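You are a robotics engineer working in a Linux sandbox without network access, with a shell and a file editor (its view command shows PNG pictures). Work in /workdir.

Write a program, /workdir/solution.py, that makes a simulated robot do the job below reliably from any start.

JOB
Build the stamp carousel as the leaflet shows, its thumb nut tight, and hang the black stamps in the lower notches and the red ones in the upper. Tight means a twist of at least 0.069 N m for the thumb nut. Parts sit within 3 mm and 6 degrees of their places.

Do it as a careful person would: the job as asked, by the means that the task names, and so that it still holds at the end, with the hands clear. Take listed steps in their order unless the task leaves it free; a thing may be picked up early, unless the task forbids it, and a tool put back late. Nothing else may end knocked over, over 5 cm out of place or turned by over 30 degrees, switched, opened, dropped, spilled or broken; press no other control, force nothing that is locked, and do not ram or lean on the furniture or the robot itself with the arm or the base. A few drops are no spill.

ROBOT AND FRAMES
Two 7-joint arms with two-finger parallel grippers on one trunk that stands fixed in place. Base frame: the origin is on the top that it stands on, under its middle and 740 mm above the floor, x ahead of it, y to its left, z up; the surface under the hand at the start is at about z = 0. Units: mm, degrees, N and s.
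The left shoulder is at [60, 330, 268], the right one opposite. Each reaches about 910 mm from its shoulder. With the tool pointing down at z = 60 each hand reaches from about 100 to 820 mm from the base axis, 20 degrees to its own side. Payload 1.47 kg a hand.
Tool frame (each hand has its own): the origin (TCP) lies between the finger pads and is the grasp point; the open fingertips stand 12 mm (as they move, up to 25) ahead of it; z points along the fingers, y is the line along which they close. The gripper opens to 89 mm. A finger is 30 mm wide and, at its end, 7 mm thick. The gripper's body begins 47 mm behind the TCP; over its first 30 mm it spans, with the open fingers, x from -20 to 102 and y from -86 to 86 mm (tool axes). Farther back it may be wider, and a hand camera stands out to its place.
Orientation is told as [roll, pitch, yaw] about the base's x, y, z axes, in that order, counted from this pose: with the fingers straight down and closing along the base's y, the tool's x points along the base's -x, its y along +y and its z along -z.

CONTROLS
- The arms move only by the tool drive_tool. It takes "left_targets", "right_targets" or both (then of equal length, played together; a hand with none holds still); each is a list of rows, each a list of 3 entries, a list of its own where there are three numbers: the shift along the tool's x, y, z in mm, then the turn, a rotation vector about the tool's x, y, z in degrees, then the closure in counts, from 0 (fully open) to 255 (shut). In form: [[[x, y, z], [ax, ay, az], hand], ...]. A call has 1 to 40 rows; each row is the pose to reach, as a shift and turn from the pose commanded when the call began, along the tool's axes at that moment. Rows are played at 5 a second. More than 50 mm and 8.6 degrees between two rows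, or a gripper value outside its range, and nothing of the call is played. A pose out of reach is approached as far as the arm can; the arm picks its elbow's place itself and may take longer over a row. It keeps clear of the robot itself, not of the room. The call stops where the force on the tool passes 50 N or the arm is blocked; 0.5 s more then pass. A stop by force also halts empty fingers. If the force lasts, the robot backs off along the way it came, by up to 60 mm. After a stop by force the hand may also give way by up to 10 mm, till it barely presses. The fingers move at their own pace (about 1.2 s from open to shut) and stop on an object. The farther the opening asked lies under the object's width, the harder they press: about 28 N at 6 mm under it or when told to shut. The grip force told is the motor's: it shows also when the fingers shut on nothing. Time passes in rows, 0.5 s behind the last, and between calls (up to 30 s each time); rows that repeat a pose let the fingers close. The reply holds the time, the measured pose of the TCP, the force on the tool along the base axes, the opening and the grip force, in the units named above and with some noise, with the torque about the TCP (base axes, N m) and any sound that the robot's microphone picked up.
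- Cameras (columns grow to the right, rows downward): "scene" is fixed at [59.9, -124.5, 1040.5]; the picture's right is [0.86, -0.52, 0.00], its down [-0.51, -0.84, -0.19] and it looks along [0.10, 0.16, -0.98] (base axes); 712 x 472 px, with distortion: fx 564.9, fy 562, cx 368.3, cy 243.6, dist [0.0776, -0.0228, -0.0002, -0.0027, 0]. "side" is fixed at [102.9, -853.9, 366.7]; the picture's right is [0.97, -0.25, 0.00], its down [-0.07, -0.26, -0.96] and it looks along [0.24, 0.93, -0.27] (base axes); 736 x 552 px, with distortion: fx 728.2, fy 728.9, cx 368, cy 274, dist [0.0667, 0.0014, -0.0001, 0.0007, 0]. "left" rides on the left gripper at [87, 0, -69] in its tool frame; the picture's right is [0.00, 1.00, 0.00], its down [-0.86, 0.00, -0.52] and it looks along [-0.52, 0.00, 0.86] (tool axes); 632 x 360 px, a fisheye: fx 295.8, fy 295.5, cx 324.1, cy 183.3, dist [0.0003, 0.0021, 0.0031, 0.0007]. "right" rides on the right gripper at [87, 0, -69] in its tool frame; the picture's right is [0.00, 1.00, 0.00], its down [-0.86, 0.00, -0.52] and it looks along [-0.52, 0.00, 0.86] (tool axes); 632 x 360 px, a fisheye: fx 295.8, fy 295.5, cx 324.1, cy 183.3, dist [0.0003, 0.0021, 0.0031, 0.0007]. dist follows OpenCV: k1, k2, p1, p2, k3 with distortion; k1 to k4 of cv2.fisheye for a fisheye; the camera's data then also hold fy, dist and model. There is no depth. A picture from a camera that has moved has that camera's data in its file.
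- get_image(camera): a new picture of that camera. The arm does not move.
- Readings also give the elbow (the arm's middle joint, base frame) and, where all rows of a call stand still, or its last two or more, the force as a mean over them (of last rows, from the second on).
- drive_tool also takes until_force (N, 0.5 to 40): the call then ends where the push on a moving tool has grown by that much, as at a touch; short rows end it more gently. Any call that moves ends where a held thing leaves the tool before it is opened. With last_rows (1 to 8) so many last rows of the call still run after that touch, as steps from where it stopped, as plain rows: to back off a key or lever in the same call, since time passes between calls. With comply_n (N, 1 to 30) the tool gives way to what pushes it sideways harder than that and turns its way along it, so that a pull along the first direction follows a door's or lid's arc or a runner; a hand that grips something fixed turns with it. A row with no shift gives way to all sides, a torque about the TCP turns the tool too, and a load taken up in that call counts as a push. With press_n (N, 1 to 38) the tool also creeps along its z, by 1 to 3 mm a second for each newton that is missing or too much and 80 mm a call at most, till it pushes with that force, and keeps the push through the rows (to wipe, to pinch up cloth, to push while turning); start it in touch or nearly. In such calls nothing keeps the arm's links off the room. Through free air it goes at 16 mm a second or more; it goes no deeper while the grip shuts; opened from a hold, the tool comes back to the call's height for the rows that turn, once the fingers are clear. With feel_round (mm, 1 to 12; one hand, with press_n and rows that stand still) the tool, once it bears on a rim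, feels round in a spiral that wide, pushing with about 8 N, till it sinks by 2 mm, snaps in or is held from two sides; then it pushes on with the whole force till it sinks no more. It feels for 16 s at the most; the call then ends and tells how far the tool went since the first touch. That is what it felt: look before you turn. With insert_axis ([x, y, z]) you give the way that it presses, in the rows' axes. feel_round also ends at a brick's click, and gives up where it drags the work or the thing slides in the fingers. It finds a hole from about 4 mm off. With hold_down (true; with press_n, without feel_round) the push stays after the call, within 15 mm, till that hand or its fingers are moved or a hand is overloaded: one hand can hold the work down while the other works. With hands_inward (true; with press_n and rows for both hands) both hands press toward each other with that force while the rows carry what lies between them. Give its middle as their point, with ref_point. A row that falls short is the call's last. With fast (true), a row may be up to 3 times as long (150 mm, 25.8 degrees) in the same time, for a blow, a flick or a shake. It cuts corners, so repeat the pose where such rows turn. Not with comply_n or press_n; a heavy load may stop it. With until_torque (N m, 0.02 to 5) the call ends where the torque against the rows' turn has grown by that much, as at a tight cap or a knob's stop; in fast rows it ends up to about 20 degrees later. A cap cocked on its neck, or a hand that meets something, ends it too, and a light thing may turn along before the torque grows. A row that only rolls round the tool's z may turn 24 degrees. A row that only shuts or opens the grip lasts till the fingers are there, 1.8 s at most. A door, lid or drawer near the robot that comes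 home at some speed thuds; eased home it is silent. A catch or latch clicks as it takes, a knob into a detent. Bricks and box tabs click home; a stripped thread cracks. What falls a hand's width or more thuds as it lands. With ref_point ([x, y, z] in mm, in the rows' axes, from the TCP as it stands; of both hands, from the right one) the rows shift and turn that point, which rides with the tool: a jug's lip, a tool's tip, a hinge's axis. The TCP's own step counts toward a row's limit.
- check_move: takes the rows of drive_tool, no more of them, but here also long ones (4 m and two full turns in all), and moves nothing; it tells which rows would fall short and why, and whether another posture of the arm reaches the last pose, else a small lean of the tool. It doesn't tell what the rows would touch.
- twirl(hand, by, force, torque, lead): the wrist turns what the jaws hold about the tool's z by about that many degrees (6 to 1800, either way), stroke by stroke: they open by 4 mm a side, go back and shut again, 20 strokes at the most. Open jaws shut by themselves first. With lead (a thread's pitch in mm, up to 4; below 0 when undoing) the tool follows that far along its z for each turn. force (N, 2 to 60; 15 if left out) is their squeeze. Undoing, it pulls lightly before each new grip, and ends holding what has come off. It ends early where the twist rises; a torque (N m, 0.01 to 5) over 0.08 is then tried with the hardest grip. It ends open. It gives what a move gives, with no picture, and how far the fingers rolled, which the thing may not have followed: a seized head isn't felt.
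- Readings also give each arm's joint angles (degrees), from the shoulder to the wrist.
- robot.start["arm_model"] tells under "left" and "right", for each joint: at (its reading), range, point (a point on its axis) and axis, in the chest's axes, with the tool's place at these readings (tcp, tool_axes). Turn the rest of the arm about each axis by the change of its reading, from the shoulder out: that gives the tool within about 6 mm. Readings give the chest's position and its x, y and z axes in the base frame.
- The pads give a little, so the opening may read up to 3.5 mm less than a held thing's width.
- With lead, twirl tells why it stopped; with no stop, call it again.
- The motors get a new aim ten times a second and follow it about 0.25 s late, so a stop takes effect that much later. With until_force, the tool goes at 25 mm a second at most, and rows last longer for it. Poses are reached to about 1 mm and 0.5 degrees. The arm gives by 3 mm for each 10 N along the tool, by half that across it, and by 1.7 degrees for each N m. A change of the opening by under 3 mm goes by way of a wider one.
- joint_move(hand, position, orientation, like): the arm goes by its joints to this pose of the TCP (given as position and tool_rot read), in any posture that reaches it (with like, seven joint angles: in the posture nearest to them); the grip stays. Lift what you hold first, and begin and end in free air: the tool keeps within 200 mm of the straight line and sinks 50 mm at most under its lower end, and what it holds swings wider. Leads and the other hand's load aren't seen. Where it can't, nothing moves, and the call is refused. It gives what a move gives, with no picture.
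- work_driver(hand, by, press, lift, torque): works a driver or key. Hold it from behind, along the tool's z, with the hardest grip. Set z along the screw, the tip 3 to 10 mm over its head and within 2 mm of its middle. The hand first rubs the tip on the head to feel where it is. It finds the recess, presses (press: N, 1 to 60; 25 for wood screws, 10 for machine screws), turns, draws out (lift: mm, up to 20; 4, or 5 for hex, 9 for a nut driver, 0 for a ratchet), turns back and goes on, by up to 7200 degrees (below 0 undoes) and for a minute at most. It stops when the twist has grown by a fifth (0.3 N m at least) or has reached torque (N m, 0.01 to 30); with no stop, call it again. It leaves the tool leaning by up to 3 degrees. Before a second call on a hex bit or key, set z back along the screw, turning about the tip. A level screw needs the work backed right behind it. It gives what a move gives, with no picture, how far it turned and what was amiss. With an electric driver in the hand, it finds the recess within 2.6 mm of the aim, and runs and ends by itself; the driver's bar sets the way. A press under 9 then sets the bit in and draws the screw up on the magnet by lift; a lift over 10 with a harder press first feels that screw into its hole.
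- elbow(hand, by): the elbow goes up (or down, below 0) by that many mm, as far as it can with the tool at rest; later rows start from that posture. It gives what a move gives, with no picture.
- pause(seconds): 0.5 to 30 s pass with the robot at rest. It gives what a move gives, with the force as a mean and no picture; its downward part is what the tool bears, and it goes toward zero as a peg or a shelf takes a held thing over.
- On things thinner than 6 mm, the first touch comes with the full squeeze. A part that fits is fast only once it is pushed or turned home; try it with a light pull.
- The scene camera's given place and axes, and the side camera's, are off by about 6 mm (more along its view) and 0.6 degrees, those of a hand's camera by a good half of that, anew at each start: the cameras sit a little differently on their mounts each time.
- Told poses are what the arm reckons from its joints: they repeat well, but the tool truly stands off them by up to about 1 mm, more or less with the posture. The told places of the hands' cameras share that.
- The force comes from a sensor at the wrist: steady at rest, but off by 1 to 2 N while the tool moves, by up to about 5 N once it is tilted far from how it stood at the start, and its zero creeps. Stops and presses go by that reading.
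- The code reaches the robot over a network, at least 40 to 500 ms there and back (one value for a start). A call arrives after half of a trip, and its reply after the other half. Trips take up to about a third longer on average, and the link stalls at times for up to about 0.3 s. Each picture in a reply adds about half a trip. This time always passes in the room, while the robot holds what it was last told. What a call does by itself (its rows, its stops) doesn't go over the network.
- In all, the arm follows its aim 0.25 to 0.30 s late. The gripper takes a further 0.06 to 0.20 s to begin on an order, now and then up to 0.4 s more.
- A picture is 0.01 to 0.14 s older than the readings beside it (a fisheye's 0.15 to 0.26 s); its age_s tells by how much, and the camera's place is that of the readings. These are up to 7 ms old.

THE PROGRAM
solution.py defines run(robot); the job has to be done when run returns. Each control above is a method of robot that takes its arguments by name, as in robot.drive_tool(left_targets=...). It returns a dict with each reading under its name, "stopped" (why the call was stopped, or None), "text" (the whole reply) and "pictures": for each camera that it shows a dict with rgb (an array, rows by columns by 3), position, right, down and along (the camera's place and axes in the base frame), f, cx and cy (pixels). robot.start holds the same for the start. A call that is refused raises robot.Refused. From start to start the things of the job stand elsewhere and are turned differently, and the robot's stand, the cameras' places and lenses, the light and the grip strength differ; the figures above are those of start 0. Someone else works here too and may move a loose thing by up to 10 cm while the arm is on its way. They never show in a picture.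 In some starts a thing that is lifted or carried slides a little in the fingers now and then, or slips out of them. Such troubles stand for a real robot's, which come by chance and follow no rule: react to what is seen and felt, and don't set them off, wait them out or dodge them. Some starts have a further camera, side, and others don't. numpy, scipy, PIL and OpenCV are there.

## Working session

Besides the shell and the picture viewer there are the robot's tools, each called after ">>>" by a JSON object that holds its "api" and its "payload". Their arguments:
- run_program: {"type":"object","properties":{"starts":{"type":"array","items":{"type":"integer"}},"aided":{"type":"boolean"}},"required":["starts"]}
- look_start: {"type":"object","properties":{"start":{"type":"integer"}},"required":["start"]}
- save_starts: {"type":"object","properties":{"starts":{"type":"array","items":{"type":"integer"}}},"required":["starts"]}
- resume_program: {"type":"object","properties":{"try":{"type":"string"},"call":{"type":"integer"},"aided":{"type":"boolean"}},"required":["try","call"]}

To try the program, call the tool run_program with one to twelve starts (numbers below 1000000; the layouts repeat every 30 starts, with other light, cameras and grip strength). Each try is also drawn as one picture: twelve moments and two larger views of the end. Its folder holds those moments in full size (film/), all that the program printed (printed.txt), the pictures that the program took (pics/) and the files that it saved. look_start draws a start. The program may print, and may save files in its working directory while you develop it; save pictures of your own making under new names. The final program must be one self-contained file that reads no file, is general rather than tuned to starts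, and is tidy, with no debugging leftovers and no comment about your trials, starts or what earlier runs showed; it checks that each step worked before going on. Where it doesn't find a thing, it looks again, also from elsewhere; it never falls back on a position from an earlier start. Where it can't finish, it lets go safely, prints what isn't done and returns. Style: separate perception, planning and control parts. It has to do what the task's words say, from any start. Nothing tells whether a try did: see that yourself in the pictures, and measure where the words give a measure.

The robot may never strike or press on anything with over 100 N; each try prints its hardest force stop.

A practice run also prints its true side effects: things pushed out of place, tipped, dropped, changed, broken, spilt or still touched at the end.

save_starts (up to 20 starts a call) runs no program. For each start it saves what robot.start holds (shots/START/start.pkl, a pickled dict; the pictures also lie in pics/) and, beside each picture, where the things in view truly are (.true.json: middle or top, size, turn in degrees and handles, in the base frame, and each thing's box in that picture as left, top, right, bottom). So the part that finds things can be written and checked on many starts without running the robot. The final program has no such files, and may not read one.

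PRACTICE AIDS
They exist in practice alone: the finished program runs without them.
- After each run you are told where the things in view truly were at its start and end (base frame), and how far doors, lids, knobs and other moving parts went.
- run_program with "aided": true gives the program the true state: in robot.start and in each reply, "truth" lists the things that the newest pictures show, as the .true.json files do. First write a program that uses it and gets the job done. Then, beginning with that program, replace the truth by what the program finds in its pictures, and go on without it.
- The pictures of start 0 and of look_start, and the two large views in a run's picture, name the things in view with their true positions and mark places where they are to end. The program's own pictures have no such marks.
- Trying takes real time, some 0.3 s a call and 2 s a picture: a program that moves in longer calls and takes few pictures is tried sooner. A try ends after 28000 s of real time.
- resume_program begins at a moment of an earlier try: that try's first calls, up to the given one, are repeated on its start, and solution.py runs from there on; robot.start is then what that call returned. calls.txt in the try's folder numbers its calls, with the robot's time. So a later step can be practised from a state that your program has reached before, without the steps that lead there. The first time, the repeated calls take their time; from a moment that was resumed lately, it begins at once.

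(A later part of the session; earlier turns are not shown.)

```bash
cd /workdir && cat src/e_job.py
```

```text
# ======================================================================================
# The job
# ======================================================================================

SEATED = 0.07   # N m: the twist that shows that the nut has come down on the disc
TIGHT = 0.14    # N m: what it then has to bear, well over the 0.069 that is asked for
MOST_STEPS, MOST_SETBACKS = 70, 16


class CannotFinish(Exception):
    """Trying again would not help."""


class Job:
    """Does the first step that is still open, and after a setback looks at the table anew."""

    def __init__(self, robot):
        self.robot, self.world, self.arm, self.overview = robot, None, None, None
        self.arms = {side: Arm(robot, side) for side in SIGNS}
        self.unsurveyed, self.lost, self.pushed = ['right', 'left'], set(), []
        self.tight = self.measured = self.inspected = False

    def run(self):
        setbacks, trouble = 0, None
        for _ in range(MOST_STEPS):
            step = self.recover if trouble else self.next_step()
            if step is None:
                return
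            try:
                step()
                trouble = None
            except Setback as setback:
                setbacks, trouble = setbacks + 1, setback
                print(f'Setback: {setback}.')
                if setbacks > MOST_SETBACKS:
                    break
        raise CannotFinish('too much went wrong')

    def next_step(self):
        if self.world is None:
            return self.begin
        if self.unsurveyed:
            return self.survey
        if len(self.world.tower) <= len(STACK):
            return self.stack
        if not self.tight:
            return self.tighten
        if self.notches_to_fill():
            return self.hang
        if not self.inspected:
            return self.inspect
        return self.push_home if self.notches_to_mend() else None

    def obtainable(self, shape):
        """Whether a part of that shape can still be taken, or is worth looking for."""
        return self.world.at_hand(shape) or self.world.missing(shape) and shape not in self.lost

    def notches_to_fill(self):
        world = self.world
        return [notch for notch in world.notches if notch not in world.hung and self.obtainable(STAMPS_OF[notch[0]])
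                and not any(map(world.hopeless, in_the_way(world, notch)))]

    def notches_to_mend(self):
        return [notch for notch in self.world.hung if askew(self.world, notch) and self.pushed.count(notch) < 2]

    def not_done(self):
        world = self.world
        if world is None or not world.tower:
            return ['nothing is built']
        things = [f'the {shape.name} is not on the post' for shape in STACK[len(world.tower) - 1:]]
        things += [] if self.tight else ['the thumb nut is not tight']
        for stamp in STAMPS_OF.values():
            count = PARTS[stamp] - sum(t.shape is stamp and not askew(world, n) for n, t in world.hung.items())
            things += [f'{count} {stamp.name}(s) not hung'] if count else []
        return things

    # ---- Getting about

    def rise(self):
        """Lifts the hand over everything; where one way is barred, it goes back and takes the next."""
        arm = self.arm
        if not arm.low:
            return
        for way in filter(arm.reaches, ways_up(self.world, arm.trail, arm.gap, arm.held, arm.chain.points[0])):
            try:
                return arm.move(*way)
            except Blocked:
                continue
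        raise Setback(f'the {arm.side} hand found no way up')

    def follow(self, poses):
        for pose in poses:
            if not self.arm.hop(pose):
                raise Setback(f'the {self.arm.side} arm found no way')

    def park(self):
        self.rise()
        self.follow(WAY_OUT[self.arm.side])
        self.arm = None

    def use(self, side):
        """Brings that arm to the board, with the other one out of its way."""
        if self.arm is not self.arms[side]:
            if self.arm is not None:
                self.park()
            self.arm = self.arms[side]
            self.follow(WAY_OUT[side][-2::-1])
        return self.arm

    def travel(self, goal, then=()):
        """Goes to the goal by a clear route from which the poses in then are in reach, if there is one."""
        arm = self.arm
        for route in itertools.islice(routes(self.world, arm.pose, goal, arm.gap, arm.held), 8):
            if arm.reaches([*route, *then]):
                arm.move(*route, step=40 if arm.held is None else 16)
                return True
        return False

    # ---- Looking

    def look(self):
        return self.arm.look(self.world.board)

    def looks(self, poses):
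        """Views from those of the poses that the hand can get to."""
        self.rise()
        self.arm.set_opening(89)
        views = []
        for pose in poses:
            high = at_height(pose, SAFE_HEIGHT)
            if (views or self.arm.hop(high)) and self.travel(pose, [high]):
                views.append(self.look())
        return views

    def begin(self):
        """Clears the view and finds the board: from above, else with a hand camera."""
        for side in ('right', 'left'):
            self.arm = self.arms[side]
            self.arm.move(at_height(self.arm.pose, max(self.arm.position[2], SAFE_HEIGHT)))
            self.park()
        self.overview = View(self.robot.get_image(camera='scene')['pictures']['scene'])
        for x, azimuth in itertools.product((300, 450), (-180, -20)):
            if find_board(self.overview) is None and self.use('right').hop(np.array([x, 0, 450, azimuth, -10.0])):
                self.overview = self.arm.look(None)
        self.world = World(find_board(self.overview))
        if self.world.board is None:
            raise CannotFinish('the board is not to be seen')

    def survey(self):
        """Finds the parts on a hand's half of the board, and measures on them how its camera sits."""
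        world, side = self.world, self.unsurveyed[0]
        camera, centre = self.use(side).camera, world.board.place(SIGNS[side] * 170)
        places = places_near(centre, 230) + UP * BOARD_TOP
        places = places[world.board.beyond(places) < 15]
        views = self.looks(poses_above(centre, side))
        bold = [shape for shape in PARTS if shape not in (NUT, SLEEVE)]
        for view in views:
            seen = World(world.board)
            find_missing(seen, [view], places, bold, SEEN)
            if seen.tower and seen.loose:
                break
        else:
            raise Setback('the parts are not to be seen')
        camera.calibrate(seen.things(), views, (10, 6, 3, 2))
        find_missing(world, views, places, bold, SEEN)
        views += self.looks(close_poses(world.board, side)) if world.tower else []
        near = [thing for thing in world.things() if norm(thing.origin - centre) < 230]
        camera.calibrate(near, views, (8, 5, 3, 2, 2))
        find_missing(world, views, places, PARTS, SURE)
        world.pegs += [Thing(PEG, thing.origin, thing.axes) for thing in world.loose if thing.shape is SLEEVE]
        if not world.tower:
            raise Setback('the foot is not to be seen')
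        align_board(world, self.overview)
        self.unsurveyed.pop(0)

    def measure_carousel(self):
        """Finds where the post stands now, from opposite sides; returns the views."""
        world, sign = self.world, SIGNS[self.arm.side]
        views = self.looks([np.r_[world.post[:2], 285, sign * azimuth, -5] for azimuth in (100, 250)])
        if not fit_carousel(world, views):
            finds = search(world.landmark.shape, views, places_near(world.post, 130) + UP * world.landmark.origin[2])
            if not finds:
                raise Setback('the carousel is not to be seen')
            world.move_carousel(finds[0][0])
        if not world.hung:
            fit_upper_disc(world, views)
        self.measured = True
        return views

    def take_stock(self, near):
        """Checks the parts round a point, and looks farther afield for those that are missing."""
        world, side, finds = self.world, self.arm.side, []
        self.measured = False
        tours = [(centre, poses_above(centre, side)) for centre in [near, *stations(world.board)]]
        tours.insert(1, (world.post, poses_round_carousel(world.post, side)))
        for centre, poses in tours:
            views = self.looks(poses)
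            if not views:
                continue
            check_loose(world, views, centre, 170)
            if norm((centre - world.post)[:2]) < 170:
                self.check_carousel(views)
            finds += find_missing(world, views, resting_places(world, centre, 170), PARTS, SURE, fallen=True)
            if centre is world.post and self.wants(SLEEVE) and self.sleeve_on_post():
                world.tower.append(world.next_seat())
            if not any(world.missing(shape) for shape in PARTS if shape not in self.lost):
                return
        adopt(world, finds, SEEN)
        self.lost = {shape for shape in PARTS if world.missing(shape)}

    def wants(self, shape):
        """Whether that shape comes next on the post and one of its kind is unaccounted for."""
        world = self.world
        return len(world.tower) <= len(STACK) and world.next_seat().shape is shape and world.missing(shape) > 0

    def check_carousel(self, views):
        world = self.world
        fit_carousel(world, views, 2)
        if self.tight:
            check_notches(world, views)
        elif any(self.wants(shape) for shape in (LARGE_DISC, SMALL_DISC, NUT)):
            world.tower += filter(None, [part_on_post(world, views)])

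    def sleeve_on_post(self):
        """A bright sleeve hardly shows on the bright post, so the fingers feel for it."""
        seat, arm = self.world.next_seat(), self.arm
        grasp = self.choose(seat, mounting_grasps(seat))
        if grasp is None:
            return False
        pose = grasp.pose(seat)
        if not self.travel(backed_off(pose, 60), [pose]) or arm.touch(pose, 5):
            raise Setback('the fingers could not get to the post')
        arm.set_opening(GRIPS[SLEEVE].width - 7)
        there = arm.grips(seat)
        self.release(GRIPS[SLEEVE].opening)
        return there

    def confirm(self, thing, views):
        """Checks in the newest view that the part is still there, and refits it to all of them."""
        others = self.world.things(thing)
        if in_view(thing, views[-1:], others):
            fitted, score = settle(thing, views[-1:], others)
            better = score > match(thing, views[-1:], others)[0][0] + 0.1
            if score < GONE or better and norm(fitted.middle - thing.middle) > 6:
                raise Setback(f'the {thing.shape.name} is not where it was')
            thing.become(settle(fitted if better else thing, views, others)[0])

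    def sight_load(self):
        """Measures how far the held part has slid and turned."""
        arm = self.arm
        if arm.held.shape is not SLEEVE:
            load, score = fit_along(arm.load, [self.look()], self.world.things(), range(-3, 14), 0.3)
            if score < 0.7 * SEEN:
                raise Setback(f'the {load.shape.name} does not sit right in the fingers')
            arm.held = load.within(arm.position, arm.axes)

    # ---- Taking and leaving

    def loose_part(self, shape):
        """The part of that shape to take next: an upright one, near the post. If none is known, looks for one."""
        world = self.world
        if not world.at_hand(shape):
            self.take_stock(self.arm.position)
            return None
        return min(world.at_hand(shape), key=lambda thing: (thing.lean > UPRIGHT, norm(thing.origin - world.post)))

    def choose(self, thing, grasps):
        """Brings the open hand over the part, for the first grasp that is clear and in reach."""
        arm, near, failed = self.arm, False, []
        self.rise()
        for grasp in clear_grasps(self.world, thing, (g for g in grasps if (g.azimuth, g.tilt) not in failed)):
            path = grasp.approach(thing)
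            high = at_height(path[0], max(SAFE_HEIGHT, path[0][2]))
            near = near or arm.hop(high)
            if near and arm.reaches([high, *path]):
                arm.set_opening(grasp.opening)
                arm.move(high)
                return grasp
            failed.append((grasp.azimuth, grasp.tilt))
            if len(failed) > (30 if near else 5):
                break
        return None

    def pick(self, thing, grasps):
        """Takes and lifts the part, looking on the way down; False if no grasp will do."""
        arm, views = self.arm, []
        grasp = self.choose(thing, grasps)
        if grasp is None:
            return False
        self.world.letdowns.append((thing.moved(0), grasp))
        for stage in range(len(grasp.way) + 2):
            pose = grasp.approach(thing)[stage]
            if stage < 2:
                arm.move(pose)
            elif arm.touch(pose, 5) and norm(arm.position - pose[:3]) > 4:
                raise Setback(f'something is in the way of the {thing.shape.name}')
            if stage == 0 or thing.shape is not SLEEVE:
                views.append(self.look())
                self.confirm(thing, views)
        arm.touch(at_height(grasp.pose(thing), arm.position[2]), 5)
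        arm.grasp(thing, grasp)
        self.world.loose.remove(thing)
        self.world.letdowns.pop()
        arm.move(*(shifted(arm.pose, shift) for shift in grasp.way), step=15)
        return True

    def fetch(self, thing):
        """Takes the part as it is held for mounting; where that won't do, sets it up handily instead."""
        if self.pick(thing, mounting_grasps(thing)):
            return True
        self.rearrange(thing)
        return False

    def rearrange(self, thing):
        """Sets the part on a free spot, upright if that can be; if it is hemmed in, a neighbour instead."""
        world, sides = self.world, sorted(SIGNS, key=lambda side: side != self.arm.side)
        for part, grasps, side in itertools.product(neighbours(world, thing), (moving_grasps, makeshift_grasps), sides):
            if any(clear_grasps(world, part, grasps(part, side))):
                self.use(side)
                if self.pick(part, grasps(part, side)):
                    return self.set_down()
        print(f'Neither hand can take the {thing.shape.name} as it seems to lie.')
        world.letdowns.append((thing.moved(0), None))
        self.take_stock(thing.middle)

    def set_down(self):
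        """Sets the held part on a free spot, and looks how it rests there."""
        arm = self.arm
        for pose in itertools.islice(resting_poses(self.world, arm.held, arm.side, arm.pose, arm.gap, arm.makeshift), 30):
            if self.travel(raised(pose, 40), [pose]):
                break
        else:
            self.rise()
            raise Setback(f'there is no way to a free spot with the {arm.held.shape.name}')
        arm.touch(raised(pose, -10), 3)
        place = arm.load.middle
        arm.set_opening(opening_round(arm.gap))
        self.take_stock(place)

    def release(self, opening):
        self.arm.set_opening(opening)
        self.arm.move(backed_off(self.arm.pose, 55), step=20)

    def recover(self):
        """Frees the hand, and looks anew where it was at work."""
        arm = self.arm
        if arm is None or self.world is None:
            return
        arm.rest()
        if arm.held is not None:
            arm.move(shifted(arm.pose, drawn_out(self.world, arm.load)), step=10)
            return self.set_down()
        arm.set_opening(max(arm.opening, min(arm.gap + 12, 89), RELEASE_GAP))
        if not self.unsurveyed:
            self.take_stock(arm.position)

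    # ---- Building

    def stack(self):
        """Puts the next part on the post."""
        world, shape = self.world, self.world.next_seat().shape
        if not self.obtainable(shape):
            raise CannotFinish(f'the {shape.name} is lost or cannot be taken')
        arm = self.use(GRIPS[shape].side)
        thing = self.loose_part(shape)
        if thing is None:
            return
        self.measure_carousel()
        if not self.fetch(thing):
            return
        seat, yaw = world.next_seat().origin, notch_yaw(world)
        for pose in itertools.islice(poses_on_post(world, arm.held, yaw), 10):
            if self.travel(over_post(pose, seat, shape), [pose]):
                break
        else:
            raise Setback(f'there is no way to the post with the {shape.name}')
        self.sight_load()
        for _ in range(2):
            pose = upright_pose(arm.held, seat, arm.pose[3] + turn_to(arm.load, yaw))
            arm.move(at_height(pose, arm.position[2] + 2))
            self.lower_onto_post(pose, seat[2])
            seat = np.r_[arm.load.origin[:2], seat[2]]
            if abs(turn_to(arm.load, yaw)) < 1.5:
                break
        self.release(GRIPS[shape].opening)
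        thing = world.next_seat() if shape is SLEEVE else part_on_post(world, [self.look()])
        if thing is None:
            raise Setback(f'the {shape.name} does not show on the post')
        world.tower.append(thing)

    def lower_onto_post(self, pose, level):
        """Lowers the held part till it sits; where it catches on the post, feels for its bore."""
        arm, shape, aim = self.arm, self.arm.held.shape, pose
        allowed = {SLEEVE: GRIPS[SLEEVE].sag + 5, NUT: 12}.get(shape, 4)
        for radius in (2.5, 2.5, 4, 4, None):
            if not arm.touch(raised(aim, -6), 4):
                raise Setback(f'the {shape.name} found nothing to sit on')
            self.sight_load()
            if arm.load.origin[2] - level < allowed:
                return
            if radius:
                caught = arm.position[2]
                arm.feel_for_hole(radius)
                sank = caught - arm.position[2] > 1.5
                aim = np.r_[arm.position[:2], pose[2:]] if sank else pose
                if not sank:
                    arm.move(raised(arm.pose, 3), at_height(pose, caught + 3), step=5)
        raise Setback(f'the {shape.name} does not go onto the post')

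    def tighten(self):
        """Screws the nut down, tries its twist at rest and checks that it sits on the disc."""
        world, arm = self.world, self.use('right')
        nut, seat = world.tower[-1], world.tower[-2].at(SMALL_DISC.height)
        self.sight_nut(self.measure_carousel())
        grasp = self.choose(nut, map(GRIPS[NUT].grasp, (-110, -80, -140)))
        if grasp is None:
            raise Setback('the thumb nut is out of reach')
        arm.move(raised(grasp.pose(nut), 40))
        seated = False
        for _ in range(8):
            self.sight_nut([self.look()])
            if arm.touch(grasp.pose(nut), 5):
                raise Setback('something is in the way of the thumb nut')
            if seated:
                arm.grasp(nut, grasp)
                self.tight, seated = arm.twist(TIGHT), False
            else:
                seated = arm.twirl(1440, SEATED)
            arm.set_opening(GRIPS[NUT].opening)
            if self.tight:
                break
            arm.move(grasp.pose(nut))
        self.release(GRIPS[NUT].opening)
        self.sight_nut(self.measure_carousel())
        if not self.tight or nut.origin[2] - seat[2] > 2.5:
            self.tight = False
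            raise Setback('the thumb nut is not home')

    def sight_nut(self, views):
        world = self.world
        nut = world.tower.pop()
        found = part_on_post(world, views)
        if found is None:
            raise Setback('the thumb nut does not show on the post')
        nut.origin = np.r_[world.post[:2], found.origin[2]]
        world.tower.append(nut)

    # ---- Hanging

    def hang(self):
        """Hangs a stamp, the black ones first; what stands in front of the notch is taken or moved first."""
        world, arm = self.world, self.use('right')
        if not self.measured:
            return self.measure_carousel()
        notch = min(self.notches_to_fill(), key=lambda n: (n[0] is SMALL_DISC, len(in_the_way(world, n))))
        shape, blocking = STAMPS_OF[notch[0]], in_the_way(world, notch)
        self.inspected = False
        if len(blocking) > 1 or blocking and blocking[0].shape is not shape:
            return self.rearrange(blocking[0])
        stamp = blocking[0] if blocking else self.loose_part(shape)
        if stamp is None or not self.fetch(stamp):
            return
        for entry, home in poses_at_notch(world, arm.held, notch, arm.pose[3]):
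            if self.travel(entry, [home]):
                break
        else:
            raise Setback('there is no way to the notch')
        self.sight_load()
        arm.move(upright_pose(arm.held, entry_of(world.seat_in(notch)), arm.pose[3]))
        self.slide_home(notch)

    def slide_home(self, notch):
        """Slides the held stamp to the notch's end, lowers its knob onto the disc and checks it there."""
        world, arm = self.world, self.arm
        seat, start = world.seat_in(notch), arm.pose
        home = at_height(upright_pose(arm.held, seat.origin, start[3]), start[2])
        for aside in (0, 1.2, -1.2):
            aim = shifted(home, seat.axes[:, 1] * aside)
            if not arm.touch(aim, 2.5) or seat.local(arm.load.origin)[0] < 1.5:
                break
            arm.move(shifted(arm.pose, seat.axes[:, 0] * 2))
            self.measured = False
        if seat.local(arm.load.origin)[0] > 6 or not arm.touch(raised(arm.pose, -ENTRY_UP - 4), 2.5):
            arm.move(at_height(arm.pose, start[2]), step=5)
            raise Setback(f'the {seat.shape.name} does not go into its notch')
        world.hung[notch] = arm.load
        self.release(RELEASE_GAP)
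        stamp = stamp_in(world, notch, [self.look()])
        if stamp is None:
            raise Setback(f'the {seat.shape.name} does not show in its notch')
        world.hung[notch] = stamp

    def push_home(self):
        """Takes a stamp that hangs short of its notch's end, and slides it in."""
        world, arm, notch = self.world, self.use('right'), self.notches_to_mend()[0]
        stamp = world.hung[notch]
        self.pushed.append(notch)
        self.inspected = False
        facing = azimuths('right', -135, world.seat_in(notch).yaw + 180, 360)
        grasp = self.choose(stamp, map(GRIPS[stamp.shape].grasp, facing))
        if grasp is None:
            return
        arm.move(grasp.approach(stamp)[1])
        self.confirm(stamp, [self.look()])
        if arm.touch(grasp.pose(stamp), 5):
            raise Setback(f'something is in the way of the {stamp.shape.name}')
        arm.grasp(world.hung.pop(notch), grasp)
        arm.move(raised(arm.pose, 4))
        self.slide_home(notch)

    def inspect(self):
        """Looks at the finished carousel from above and from three sides."""
        self.use('right')
        views = self.measure_carousel() + self.looks(poses_round_carousel(self.world.post, 'right'))
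        fit_carousel(self.world, views)
        check_notches(self.world, views)
        self.inspected = True

    def leave(self):
        """Lets go of what is still held, as low as it can, and takes the hand away."""
        try:
            if self.arm is not None and self.arm.held is not None:
                self.arm.touch(at_height(self.arm.pose, BOARD_TOP), 3)
                self.release(opening_round(self.arm.gap))
            if self.arm is not None:
                self.park()
        except Setback as setback:
            print(f'Setback: {setback}.')


def run(robot):
    job = Job(robot)
    try:
        job.run()
    except CannotFinish as reason:
        print(f'Stopping: {reason}.')
    job.leave()
    left = job.not_done()
    print('Not done: ' + '; '.join(left) + '.' if left else 'The carousel is built and all ten stamps hang.')
```

```bash
cd /workdir && cat src/a_models.py
```

```text
"""Builds the stamp carousel and hangs its stamps.

Units are mm, degrees and N, in the robot's base frame unless a name says otherwise.
The file has five parts: models, perception, planning, control and the job itself.
"""
import contextlib
import itertools
from dataclasses import dataclass, field, replace

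import cv2
import numpy as np
from scipy.ndimage import binary_closing, binary_erosion, binary_opening, distance_transform_edt, label
from scipy.spatial.transform import Rotation

# ======================================================================================
# Models: geometry, the parts and the hand
# ======================================================================================

UP = np.array([0.0, 0.0, 1.0])
DARK, WHITE, RED, WOOD, STEEL, BRASS, GREY = MATERIALS = range(7)
BOARD_TOP = 8.0
UPRIGHT = 3.0   # a part that leans less than this counts as standing


def norm(v):
    return np.linalg.norm(v, axis=-1)


def unit(v):
    return v / np.maximum(norm(v), 1e-9)[..., None]


def dot(a, b):
    return (a * b).sum(-1)


def wrap(angle, period=360.0):
    return (angle + period / 2) % period - period / 2


def heading(azimuth):
    a = np.radians(azimuth)
    return np.stack([np.cos(a), np.sin(a), 0 * a], -1)


def azimuth_of(v):
    return np.degrees(np.arctan2(v[..., 1], v[..., 0]))


def rotation(vector):
    return Rotation.from_rotvec(vector, degrees=True).as_matrix()


def leaning(azimuth, lean):
    """Axes whose z leans from the vertical toward the azimuth."""
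    return rotation(UP * azimuth) @ rotation([0, lean, 0])


class Shape:
    """A part in its own frame: origin in the middle of its underside, z along its axis.

    pieces: convex bodies of revolution, each a material and (radius, height) corners.
    marks: round patches that face up or down, each (material, radius, height, facing);
        with a radius below zero the material lies outside the circle.
    notches: (count, radius of their inner ends), cut into the first piece.
    rests: the ways it can lie besides upright, each (lean of its axis, height of its middle).
    """
    SPACING = 2.5

    def __init__(self, name, pieces, marks=(), notches=None, rests=()):
        self.name, self.notches, self.rests = name, notches, rests
        self.materials = np.array([material for material, _ in pieces])
        self.bounds = np.array([(max(r for r, _ in corners), corners[0][1], corners[-1][1])
                                for _, corners in pieces], float)
        self.radius, self.height = self.bounds[:, 0].max(), self.bounds[:, 2].max()
        creases, sides, faces = [], [], []
        for index, (material, corners) in enumerate(pieces):
            line = np.array([(0, corners[0][1]), *corners, (0, corners[-1][1])], float)
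            steps = np.diff(line, axis=0)
            normals = unit(steps[:, ::-1] * [1, -1])
            faces.append(np.resize(np.c_[normals, dot(normals, line[1:])][1:-1], (3, 3)))
            if notches and index == 0:
                creases += self._notched_rim(*self.bounds[0], material)
                continue
            for k in range(1, len(line) - 1):
                creases += self._ring(*line[k], normals[k - 1], normals[k], material, index)
            for start, step, normal in zip(line[1:-2], steps[1:-1], normals[1:-1]):
                sides += [[*(start + t * step), *normal, material, index]
                          for t in self._spread(norm(step))]
        for material, radius, height, facing in marks:
            index = abs(self.bounds[:, 2 if facing > 0 else 1] - height).argmin()
            creases += self._ring(radius, height, (0, facing), (0, 0), material, index)
        self.creases, self.sides, self.faces = np.array(creases), np.array(sides), np.array(faces)
        round_about = heading(np.arange(0, 360, 45))
        self.skin = np.vstack([self.creases[::2, :3], *(round_about * r + UP * z for r, z in self.sides[1::3, :2])])

    def _spread(self, length, least=1):
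        count = max(least, round(length / self.SPACING))
        return (np.arange(count) + 0.5) / count

    def _ring(self, radius, height, below, above, material, piece):
        """Crease rows: point, tangent, outward way, the two face normals, material, piece."""
        rows = []
        for out in heading(360 * self._spread(2 * np.pi * min(radius, 30), 12)):
            first, second = (out * r + UP * z for r, z in (below, above))
            outward = first + second if any(above) else out
            rows.append([*(out * radius + UP * height), *np.cross(UP, out), *outward,
                         *first, *second, material, piece])
        return rows

    def _notched_rim(self, radius, bottom, top, material):
        count, inner = self.notches
        mouth = np.degrees(np.arcsin(NOTCH_MOUTH / 2 / radius))
        throat = np.sqrt(radius ** 2 - NOTCH_MOUTH ** 2 / 4) - NOTCH_LEAD
        half = NOTCH_WIDTH / 2
        corners = np.vstack([radius * heading(-mouth), [throat, -half, 0], [inner, -half, 0],
                             [inner, half, 0], [throat, half, 0],
                             radius * heading(np.linspace(mouth, 360 / count - mouth, 11))])
        rows = []
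        for k in range(count):
            line = corners @ rotation(UP * 360 * k / count).T
            for start, step in zip(line, np.diff(line, axis=0)):
                out = unit(np.cross(step, UP))
                for t in self._spread(norm(step) * 0.7):
                    for height, face in ((bottom, -UP), (top, UP)):
                        rows.append([*(start + t * step + UP * height), *unit(step),
                                     *out, *face, 0, 0, 0, material, 0])
        return rows

    def outline(self, eye):
        """Outline seen from a point: points, outward normals, materials and pieces."""
        c = self.creases
        sight = eye - c[:, :3]
        c = c[(dot(c[:, 9:12], sight) > 0) != (dot(c[:, 12:15], sight) > 0)]
        normals = unit(np.cross(c[:, 3:6], eye - c[:, :3]))
        found = [np.c_[c[:, :3], normals * np.sign(dot(normals, c[:, 6:9]))[:, None], c[:, 15:]]]
        r, z, nr, nz = self.sides[:, :4].T
        cosine = (r - nz * (eye[2] - z) / nr) / max(norm(eye[:2]), 1e-6)
        s = self.sides[abs(cosine) < 1]
        for sign in (-1, 1):
            out = heading(azimuth_of(eye) + sign * np.degrees(np.arccos(cosine[abs(cosine) < 1])))
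            found.append(np.c_[out * s[:, :1] + UP * s[:, 1:2],
                               out * s[:, 2:3] + UP * s[:, 3:4], s[:, 4:]])
        found = np.vstack(found)
        return found[:, :3], found[:, 3:6], found[:, 6].astype(int), found[:, 7].astype(int)


def stamp_shape(name, colour, base, rest):
    return Shape(name, [(WOOD, [(base - 0.6, 0), (base - 0.1, 11.2), (7, 17)]),
                        (WOOD, [(7, 17), (4.4, 22)]), (WOOD, [(4.4, 22), (4.4, 46)]),
                        (colour, [(11.2, 46), (11.6, 60), (9.4, 63.2), (3.2, 65.3)])],
                 marks=[(BRASS, 3.2, 65.3, 1)], rests=[rest])


def disc_shape(name, radius, notches):
    return Shape(name, [(WHITE, [(radius, 0), (radius, 3.9)]), (WHITE, [(12, 4), (12, 18)])],
                 marks=[(DARK, 5.1, 18, 1)], notches=notches,
                 rests=[(lean, 9 + radius * np.radians(lean)) for lean in (5, 12, 21)])


NOTCH_WIDTH, NOTCH_MOUTH, NOTCH_LEAD = 11.6, 17.0, 5.0
FOOT = Shape('foot', [(GREY, [(63.6, 1), (63.6, 7.2), (10, 18)]), (STEEL, [(5, 18), (5, 184)]),
                      (STEEL, [(3.3, 184), (3.0, 198.5)])])
SLEEVE = Shape('sleeve', [(STEEL, [(9, 0), (9, 65)])],
               marks=[(DARK, 5.1, 65, 1), (WHITE, -5.1, 65, 1), (STEEL, 9, 65, 1)], rests=[(90, 9)])
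LARGE_DISC = disc_shape('large disc', 82.8, (6, 63))
SMALL_DISC = disc_shape('small disc', 50.8, (4, 32))
NUT = Shape('thumb nut', [(DARK, [(9, 0), (9, 20.5)]), (DARK, [(15.3, 20.5), (15.5, 32.3), (13.5, 34.4)])],
            rests=[(74, 14), (180, 17.2)])
BLACK_STAMP = stamp_shape('black stamp', DARK, 18, (97, 15))
RED_STAMP = stamp_shape('red stamp', RED, 13, (91.5, 12.3))
PEG = Shape('peg', [(WOOD, [(5, 0), (5, 13)])])
MAST = Shape('mast', [(DARK, [(49, 0), (49, 88)]), (DARK, [(24, 88), (24, 500)])])
BRACKET = Shape('bracket', [(DARK, [(38, 86), (38, 113)])])
ARM_BASE = Shape('arm base', [(WHITE, [(66, 0), (66, 12)]), (WHITE, [(48, 12), (48, 150)])])

# The leaflet: what goes on the foot's post, in order, and which stamps hang in which disc.
STACK = [SLEEVE, LARGE_DISC, SLEEVE, SMALL_DISC, NUT]
STAMPS_OF = {LARGE_DISC: BLACK_STAMP, SMALL_DISC: RED_STAMP}
PARTS = {FOOT: 1, LARGE_DISC: 1, SMALL_DISC: 1, RED_STAMP: 4, BLACK_STAMP: 6, NUT: 1, SLEEVE: 2}
FOOT_SEAT, PLATE_TOP, KNOB_BOTTOM, NECK_RADIUS, THREAD_PITCH = 18.0, 4.0, 46.0, 4.8, 1.25


@dataclass(eq=False)
class Thing:
    """A part at a place: its origin and its axes (as columns)."""
    shape: Shape
    origin: np.ndarray
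    axes: np.ndarray

    @property
    def axis(self):
        return self.axes[:, 2]

    @property
    def yaw(self):
        return azimuth_of(self.axes[:, 0])

    @property
    def middle(self):
        return self.at(self.shape.height / 2)

    @property
    def lean(self):
        return np.degrees(np.arccos(np.clip(self.axis[2], -1, 1)))

    @property
    def on_end(self):
        return abs(self.lean - 90) > 90 - UPRIGHT

    @property
    def lying(self):
        return abs(self.lean - 90) < 45

    @property
    def skin(self):
        """Points on its edges and sides."""
        return self.origin + self.shape.skin @ self.axes.T

    def at(self, height):
        return self.origin + self.axis * height

    def local(self, points):
        return (points - self.origin) @ self.axes

    def moved(self, shift, turn=(0, 0, 0)):
        """The same part, shifted and turned about its middle."""
        turn = rotation(turn)
        return Thing(self.shape, self.middle + shift + turn @ (self.origin - self.middle),
                     turn @ self.axes)

    def within(self, origin, axes):
        """The same part, told in another frame."""
        return Thing(self.shape, (self.origin - origin) @ axes, axes.T @ self.axes)

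    def carried(self, origin, axes):
        """Where the part is when the frame that it is told in has this place."""
        return Thing(self.shape, origin + axes @ self.origin, axes @ self.axes)

    def become(self, other):
        self.origin, self.axes = other.origin, other.axes


# What stands on the table of the robot itself.
STAND = [Thing(shape, np.array([x, y, 0.0]), np.eye(3))
         for shape, x, y in ((MAST, 0, 0), (BRACKET, 46, 0), (ARM_BASE, 60, 330), (ARM_BASE, 60, -330))]
MAP_STEP = 4.0
MAP = np.mgrid[-100:800:MAP_STEP, -700:700:MAP_STEP, 0:1][..., 0].transpose(1, 2, 0)


@dataclass
class Board:
    """The wooden board that the parts stand on; its first axis runs along its length."""
    centre: np.ndarray
    axes: np.ndarray
    half: np.ndarray
    verge: np.ndarray = None   # for each point of the map, how far it is outside the bare table

    def off_table(self, points):
        """How far the points lie outside the bare table round the board (below zero: inside)."""
        cells = ((points - MAP[0, 0])[:, :2] / MAP_STEP).round().astype(int)
        return self.verge[tuple(cells.clip(0, np.subtract(self.verge.shape, 1)).T)]

    def beyond(self, points):
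        """How far the points lie outside the board's edge (below zero: inside)."""
        return (abs((points - self.centre) @ self.axes)[..., :2] - self.half).max(-1)

    def place(self, along, across=0.0):
        return self.centre + self.axes @ [along, across, 0]

    def grid(self, step, margin=0.0):
        along, across = (np.arange(-h - margin, h + margin + 1e-6, step) for h in self.half)
        flat = np.array([(a, b, 0) for a in along for b in across])
        return self.centre + flat @ self.axes.T


def distance_to(thing, points):
    """Distance of the points from the thing, leaving its notches and bore aside (below zero: inside)."""
    local = thing.local(points)[..., None, :]
    r, z, (radius, bottom, top) = norm(local[..., :2]), local[..., 2], thing.shape.bounds.T
    out, along = r - radius, np.maximum(bottom - z, z - top)
    distance = np.hypot(np.maximum(out, 0), np.maximum(along, 0)) + np.minimum(np.maximum(out, along), 0)
    for outward, upward, offset in thing.shape.faces.transpose(1, 2, 0):
        distance = np.maximum(distance, r * outward + z * upward - offset)
    return distance.min(-1)


@dataclass
class World:
    """What is known of the table. A notch is a disc's shape and a number."""
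    board: Board
    loose: list = field(default_factory=list)
    tower: list = field(default_factory=list)
    hung: dict = field(default_factory=dict)
    pegs: list = field(default_factory=list)
    letdowns: list = field(default_factory=list)   # parts that could not be taken, each with the grasp tried

    @property
    def post(self):
        return self.tower[0].origin

    @property
    def carousel(self):
        return [*self.tower, *self.hung.values()]

    @property
    def discs(self):
        return {thing.shape: thing for thing in self.tower if thing.shape.notches}

    @property
    def landmark(self):
        """The part of the carousel that shows best where it stands."""
        return self.discs.get(LARGE_DISC, self.tower[0])

    @property
    def notches(self):
        return [(shape, k) for shape in self.discs for k in range(shape.notches[0])]

    def things(self, *but):
        return [thing for thing in (*self.carousel, *self.loose) if thing not in but]

    def misses(self, thing):
        """The grasps that failed at the part where it now seems to be; None stands for finding no grasp."""
        return [grasp for old, grasp in self.letdowns if old.shape is thing.shape and norm(old.middle - thing.middle) < 15]

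    def hopeless(self, thing):
        return thing in self.loose and len(self.misses(thing)) >= 3

    def at_hand(self, shape):
        return [thing for thing in self.loose if thing.shape is shape and not self.hopeless(thing)]

    def missing(self, shape):
        """How many such parts are unaccounted for; one that cannot be taken may have been a mirage."""
        return max(PARTS[shape] - sum(thing.shape is shape and not self.hopeless(thing) for thing in self.things()), 0)

    def move_carousel(self, landmark):
        """Moves the whole carousel so that its landmark comes to the given place."""
        origin, axes = self.landmark.origin, self.landmark.axes
        for thing in self.carousel:
            thing.become(thing.within(origin, axes).carried(landmark.origin, landmark.axes))

    def next_seat(self, yaw=0.0):
        """The next part of the stack, as it will sit on the post."""
        level = FOOT_SEAT + sum(thing.shape.height for thing in self.tower[1:])
        return Thing(STACK[len(self.tower) - 1], self.post + UP * level, leaning(yaw, 0))

    def seat_in(self, notch):
        """A stamp as it hangs in the notch; its yaw points out of the notch."""
        disc, (count, inner) = self.discs[notch[0]], notch[0].notches
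        out = disc.yaw + 360 * notch[1] / count
        origin = disc.at(PLATE_TOP - KNOB_BOTTOM) + heading(out) * (inner + NECK_RADIUS)
        return Thing(STAMPS_OF[disc.shape], origin, leaning(out, 0))


def tool_axes(pose):
    """A pose is x, y, z, azimuth, tilt: the fingers lean by tilt toward the azimuth and close level."""
    ahead, tilt = heading(pose[..., 3]), np.radians(pose[..., 4:])
    y, z = np.cross(UP, ahead), ahead * np.sin(tilt) - UP * np.cos(tilt)
    return np.stack([np.cross(y, z), y, z], -1)


def fingertip(gap):
    return np.interp(gap, [30, 45, 65, 89], [25, 23, 19, 12])


def finger_hulls(gap):
    """Corners, in the tool's frame, of the convex bodies that hide part of the hand camera's view."""
    pad = [(x, y, z) for x in (-15, 15) for y, z in ((-0.5, 1.5), (9, 1.5), (-0.5, -60), (19, -40))]
    link = [(x, y, z) for x in (-15, 18) for y, z in ((3, -45), (19, -45), (0, -80), (55, -80))]
    return [(np.array(hull) + [0, gap / 2, fingertip(gap)]) * [1, side, 1]
            for hull in (pad, link) for side in (-1, 1)]


def hand_balls(gap):
    """Balls (x, y, z, radius in the tool's frame) that cover the hand with a little to spare."""
    finger = np.array([(-9, 3.5, -6, 6), (0, 3.5, -6, 6), (9, 3.5, -6, 6), (-8, 5, -18, 8), (8, 5, -18, 8),
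                       (-6, 8, -32, 11), (6, 8, -32, 11), (0, 14, -50, 19)]) + [0, gap / 2, fingertip(gap), 0]
    half = np.vstack([finger, [(0, 42 + gap / 4, -66, 24), (0, 25, -68, 25), (0, 10, -105, 45), (-42, 8, -94, 24)]])
    middle = [(0, 0, -68, 25), (87, 0, -69, 22), (70, 0, -88, 18), (52, 0, -106, 18),
              (0, 0, -140, 45), (0, 0, -190, 60), (0, 0, -250, 60)]
    return np.vstack([half, half * [1, -1, 1, 1], middle])


class Chain:
    """An arm's joints, from the robot's own description."""

    def __init__(self, model, chest, sign):
        self.sign, self.readings, self.limits = sign, np.array(model['at']), np.array(model['range'])
        self.points, self.axes = np.array(model['point']) + chest, unit(np.array(model['axis']))
        self.tcp, self.tool = np.array(model['tcp']) + chest, np.array(model['tool_axes']).T

    def azimuth(self, joints):
        """The tool's azimuth, roughly, counting whole turns."""
        return self.sign * (180 - joints[0] + joints[6])

    def forward(self, joints):
        turn, shift, points, axes = np.eye(3), np.zeros(3), [], []
        for point, axis, step in zip(self.points, self.axes, rotation(self.axes * (joints - self.readings)[:, None])):
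            points.append(turn @ point + shift)
            axes.append(turn @ axis)
            turn, shift = turn @ step, shift + turn @ (point - step @ point)
        return turn @ self.tcp + shift, turn @ self.tool, np.array(points), np.array(axes)

    def posture(self, pose):
        """Joint angles for the pose with the elbow upright."""
        axes, free = tool_axes(pose), [0, 1, 3, 4, 5, 6]
        first = -self.sign * azimuth_of(pose[:3] - 200 * axes[:, 2] - self.points[0])
        joints = np.array([first, 0, 0, 110, 0, 70, self.sign * pose[3] - 180 + first])
        for _ in range(40):
            tcp, tool, points, spins = self.forward(joints)
            error = np.r_[(pose[:3] - tcp) / 200, Rotation.from_matrix(axes @ tool.T).as_rotvec()]
            slope = np.vstack([np.cross(spins, tcp - points).T / 200, spins.T])[:, free]
            step = slope.T @ np.linalg.solve(slope @ slope.T + 1e-3 * np.eye(6), error)
            joints[free] += np.degrees(step).clip(-12, 12)
        return joints.clip(*self.limits.T)
```

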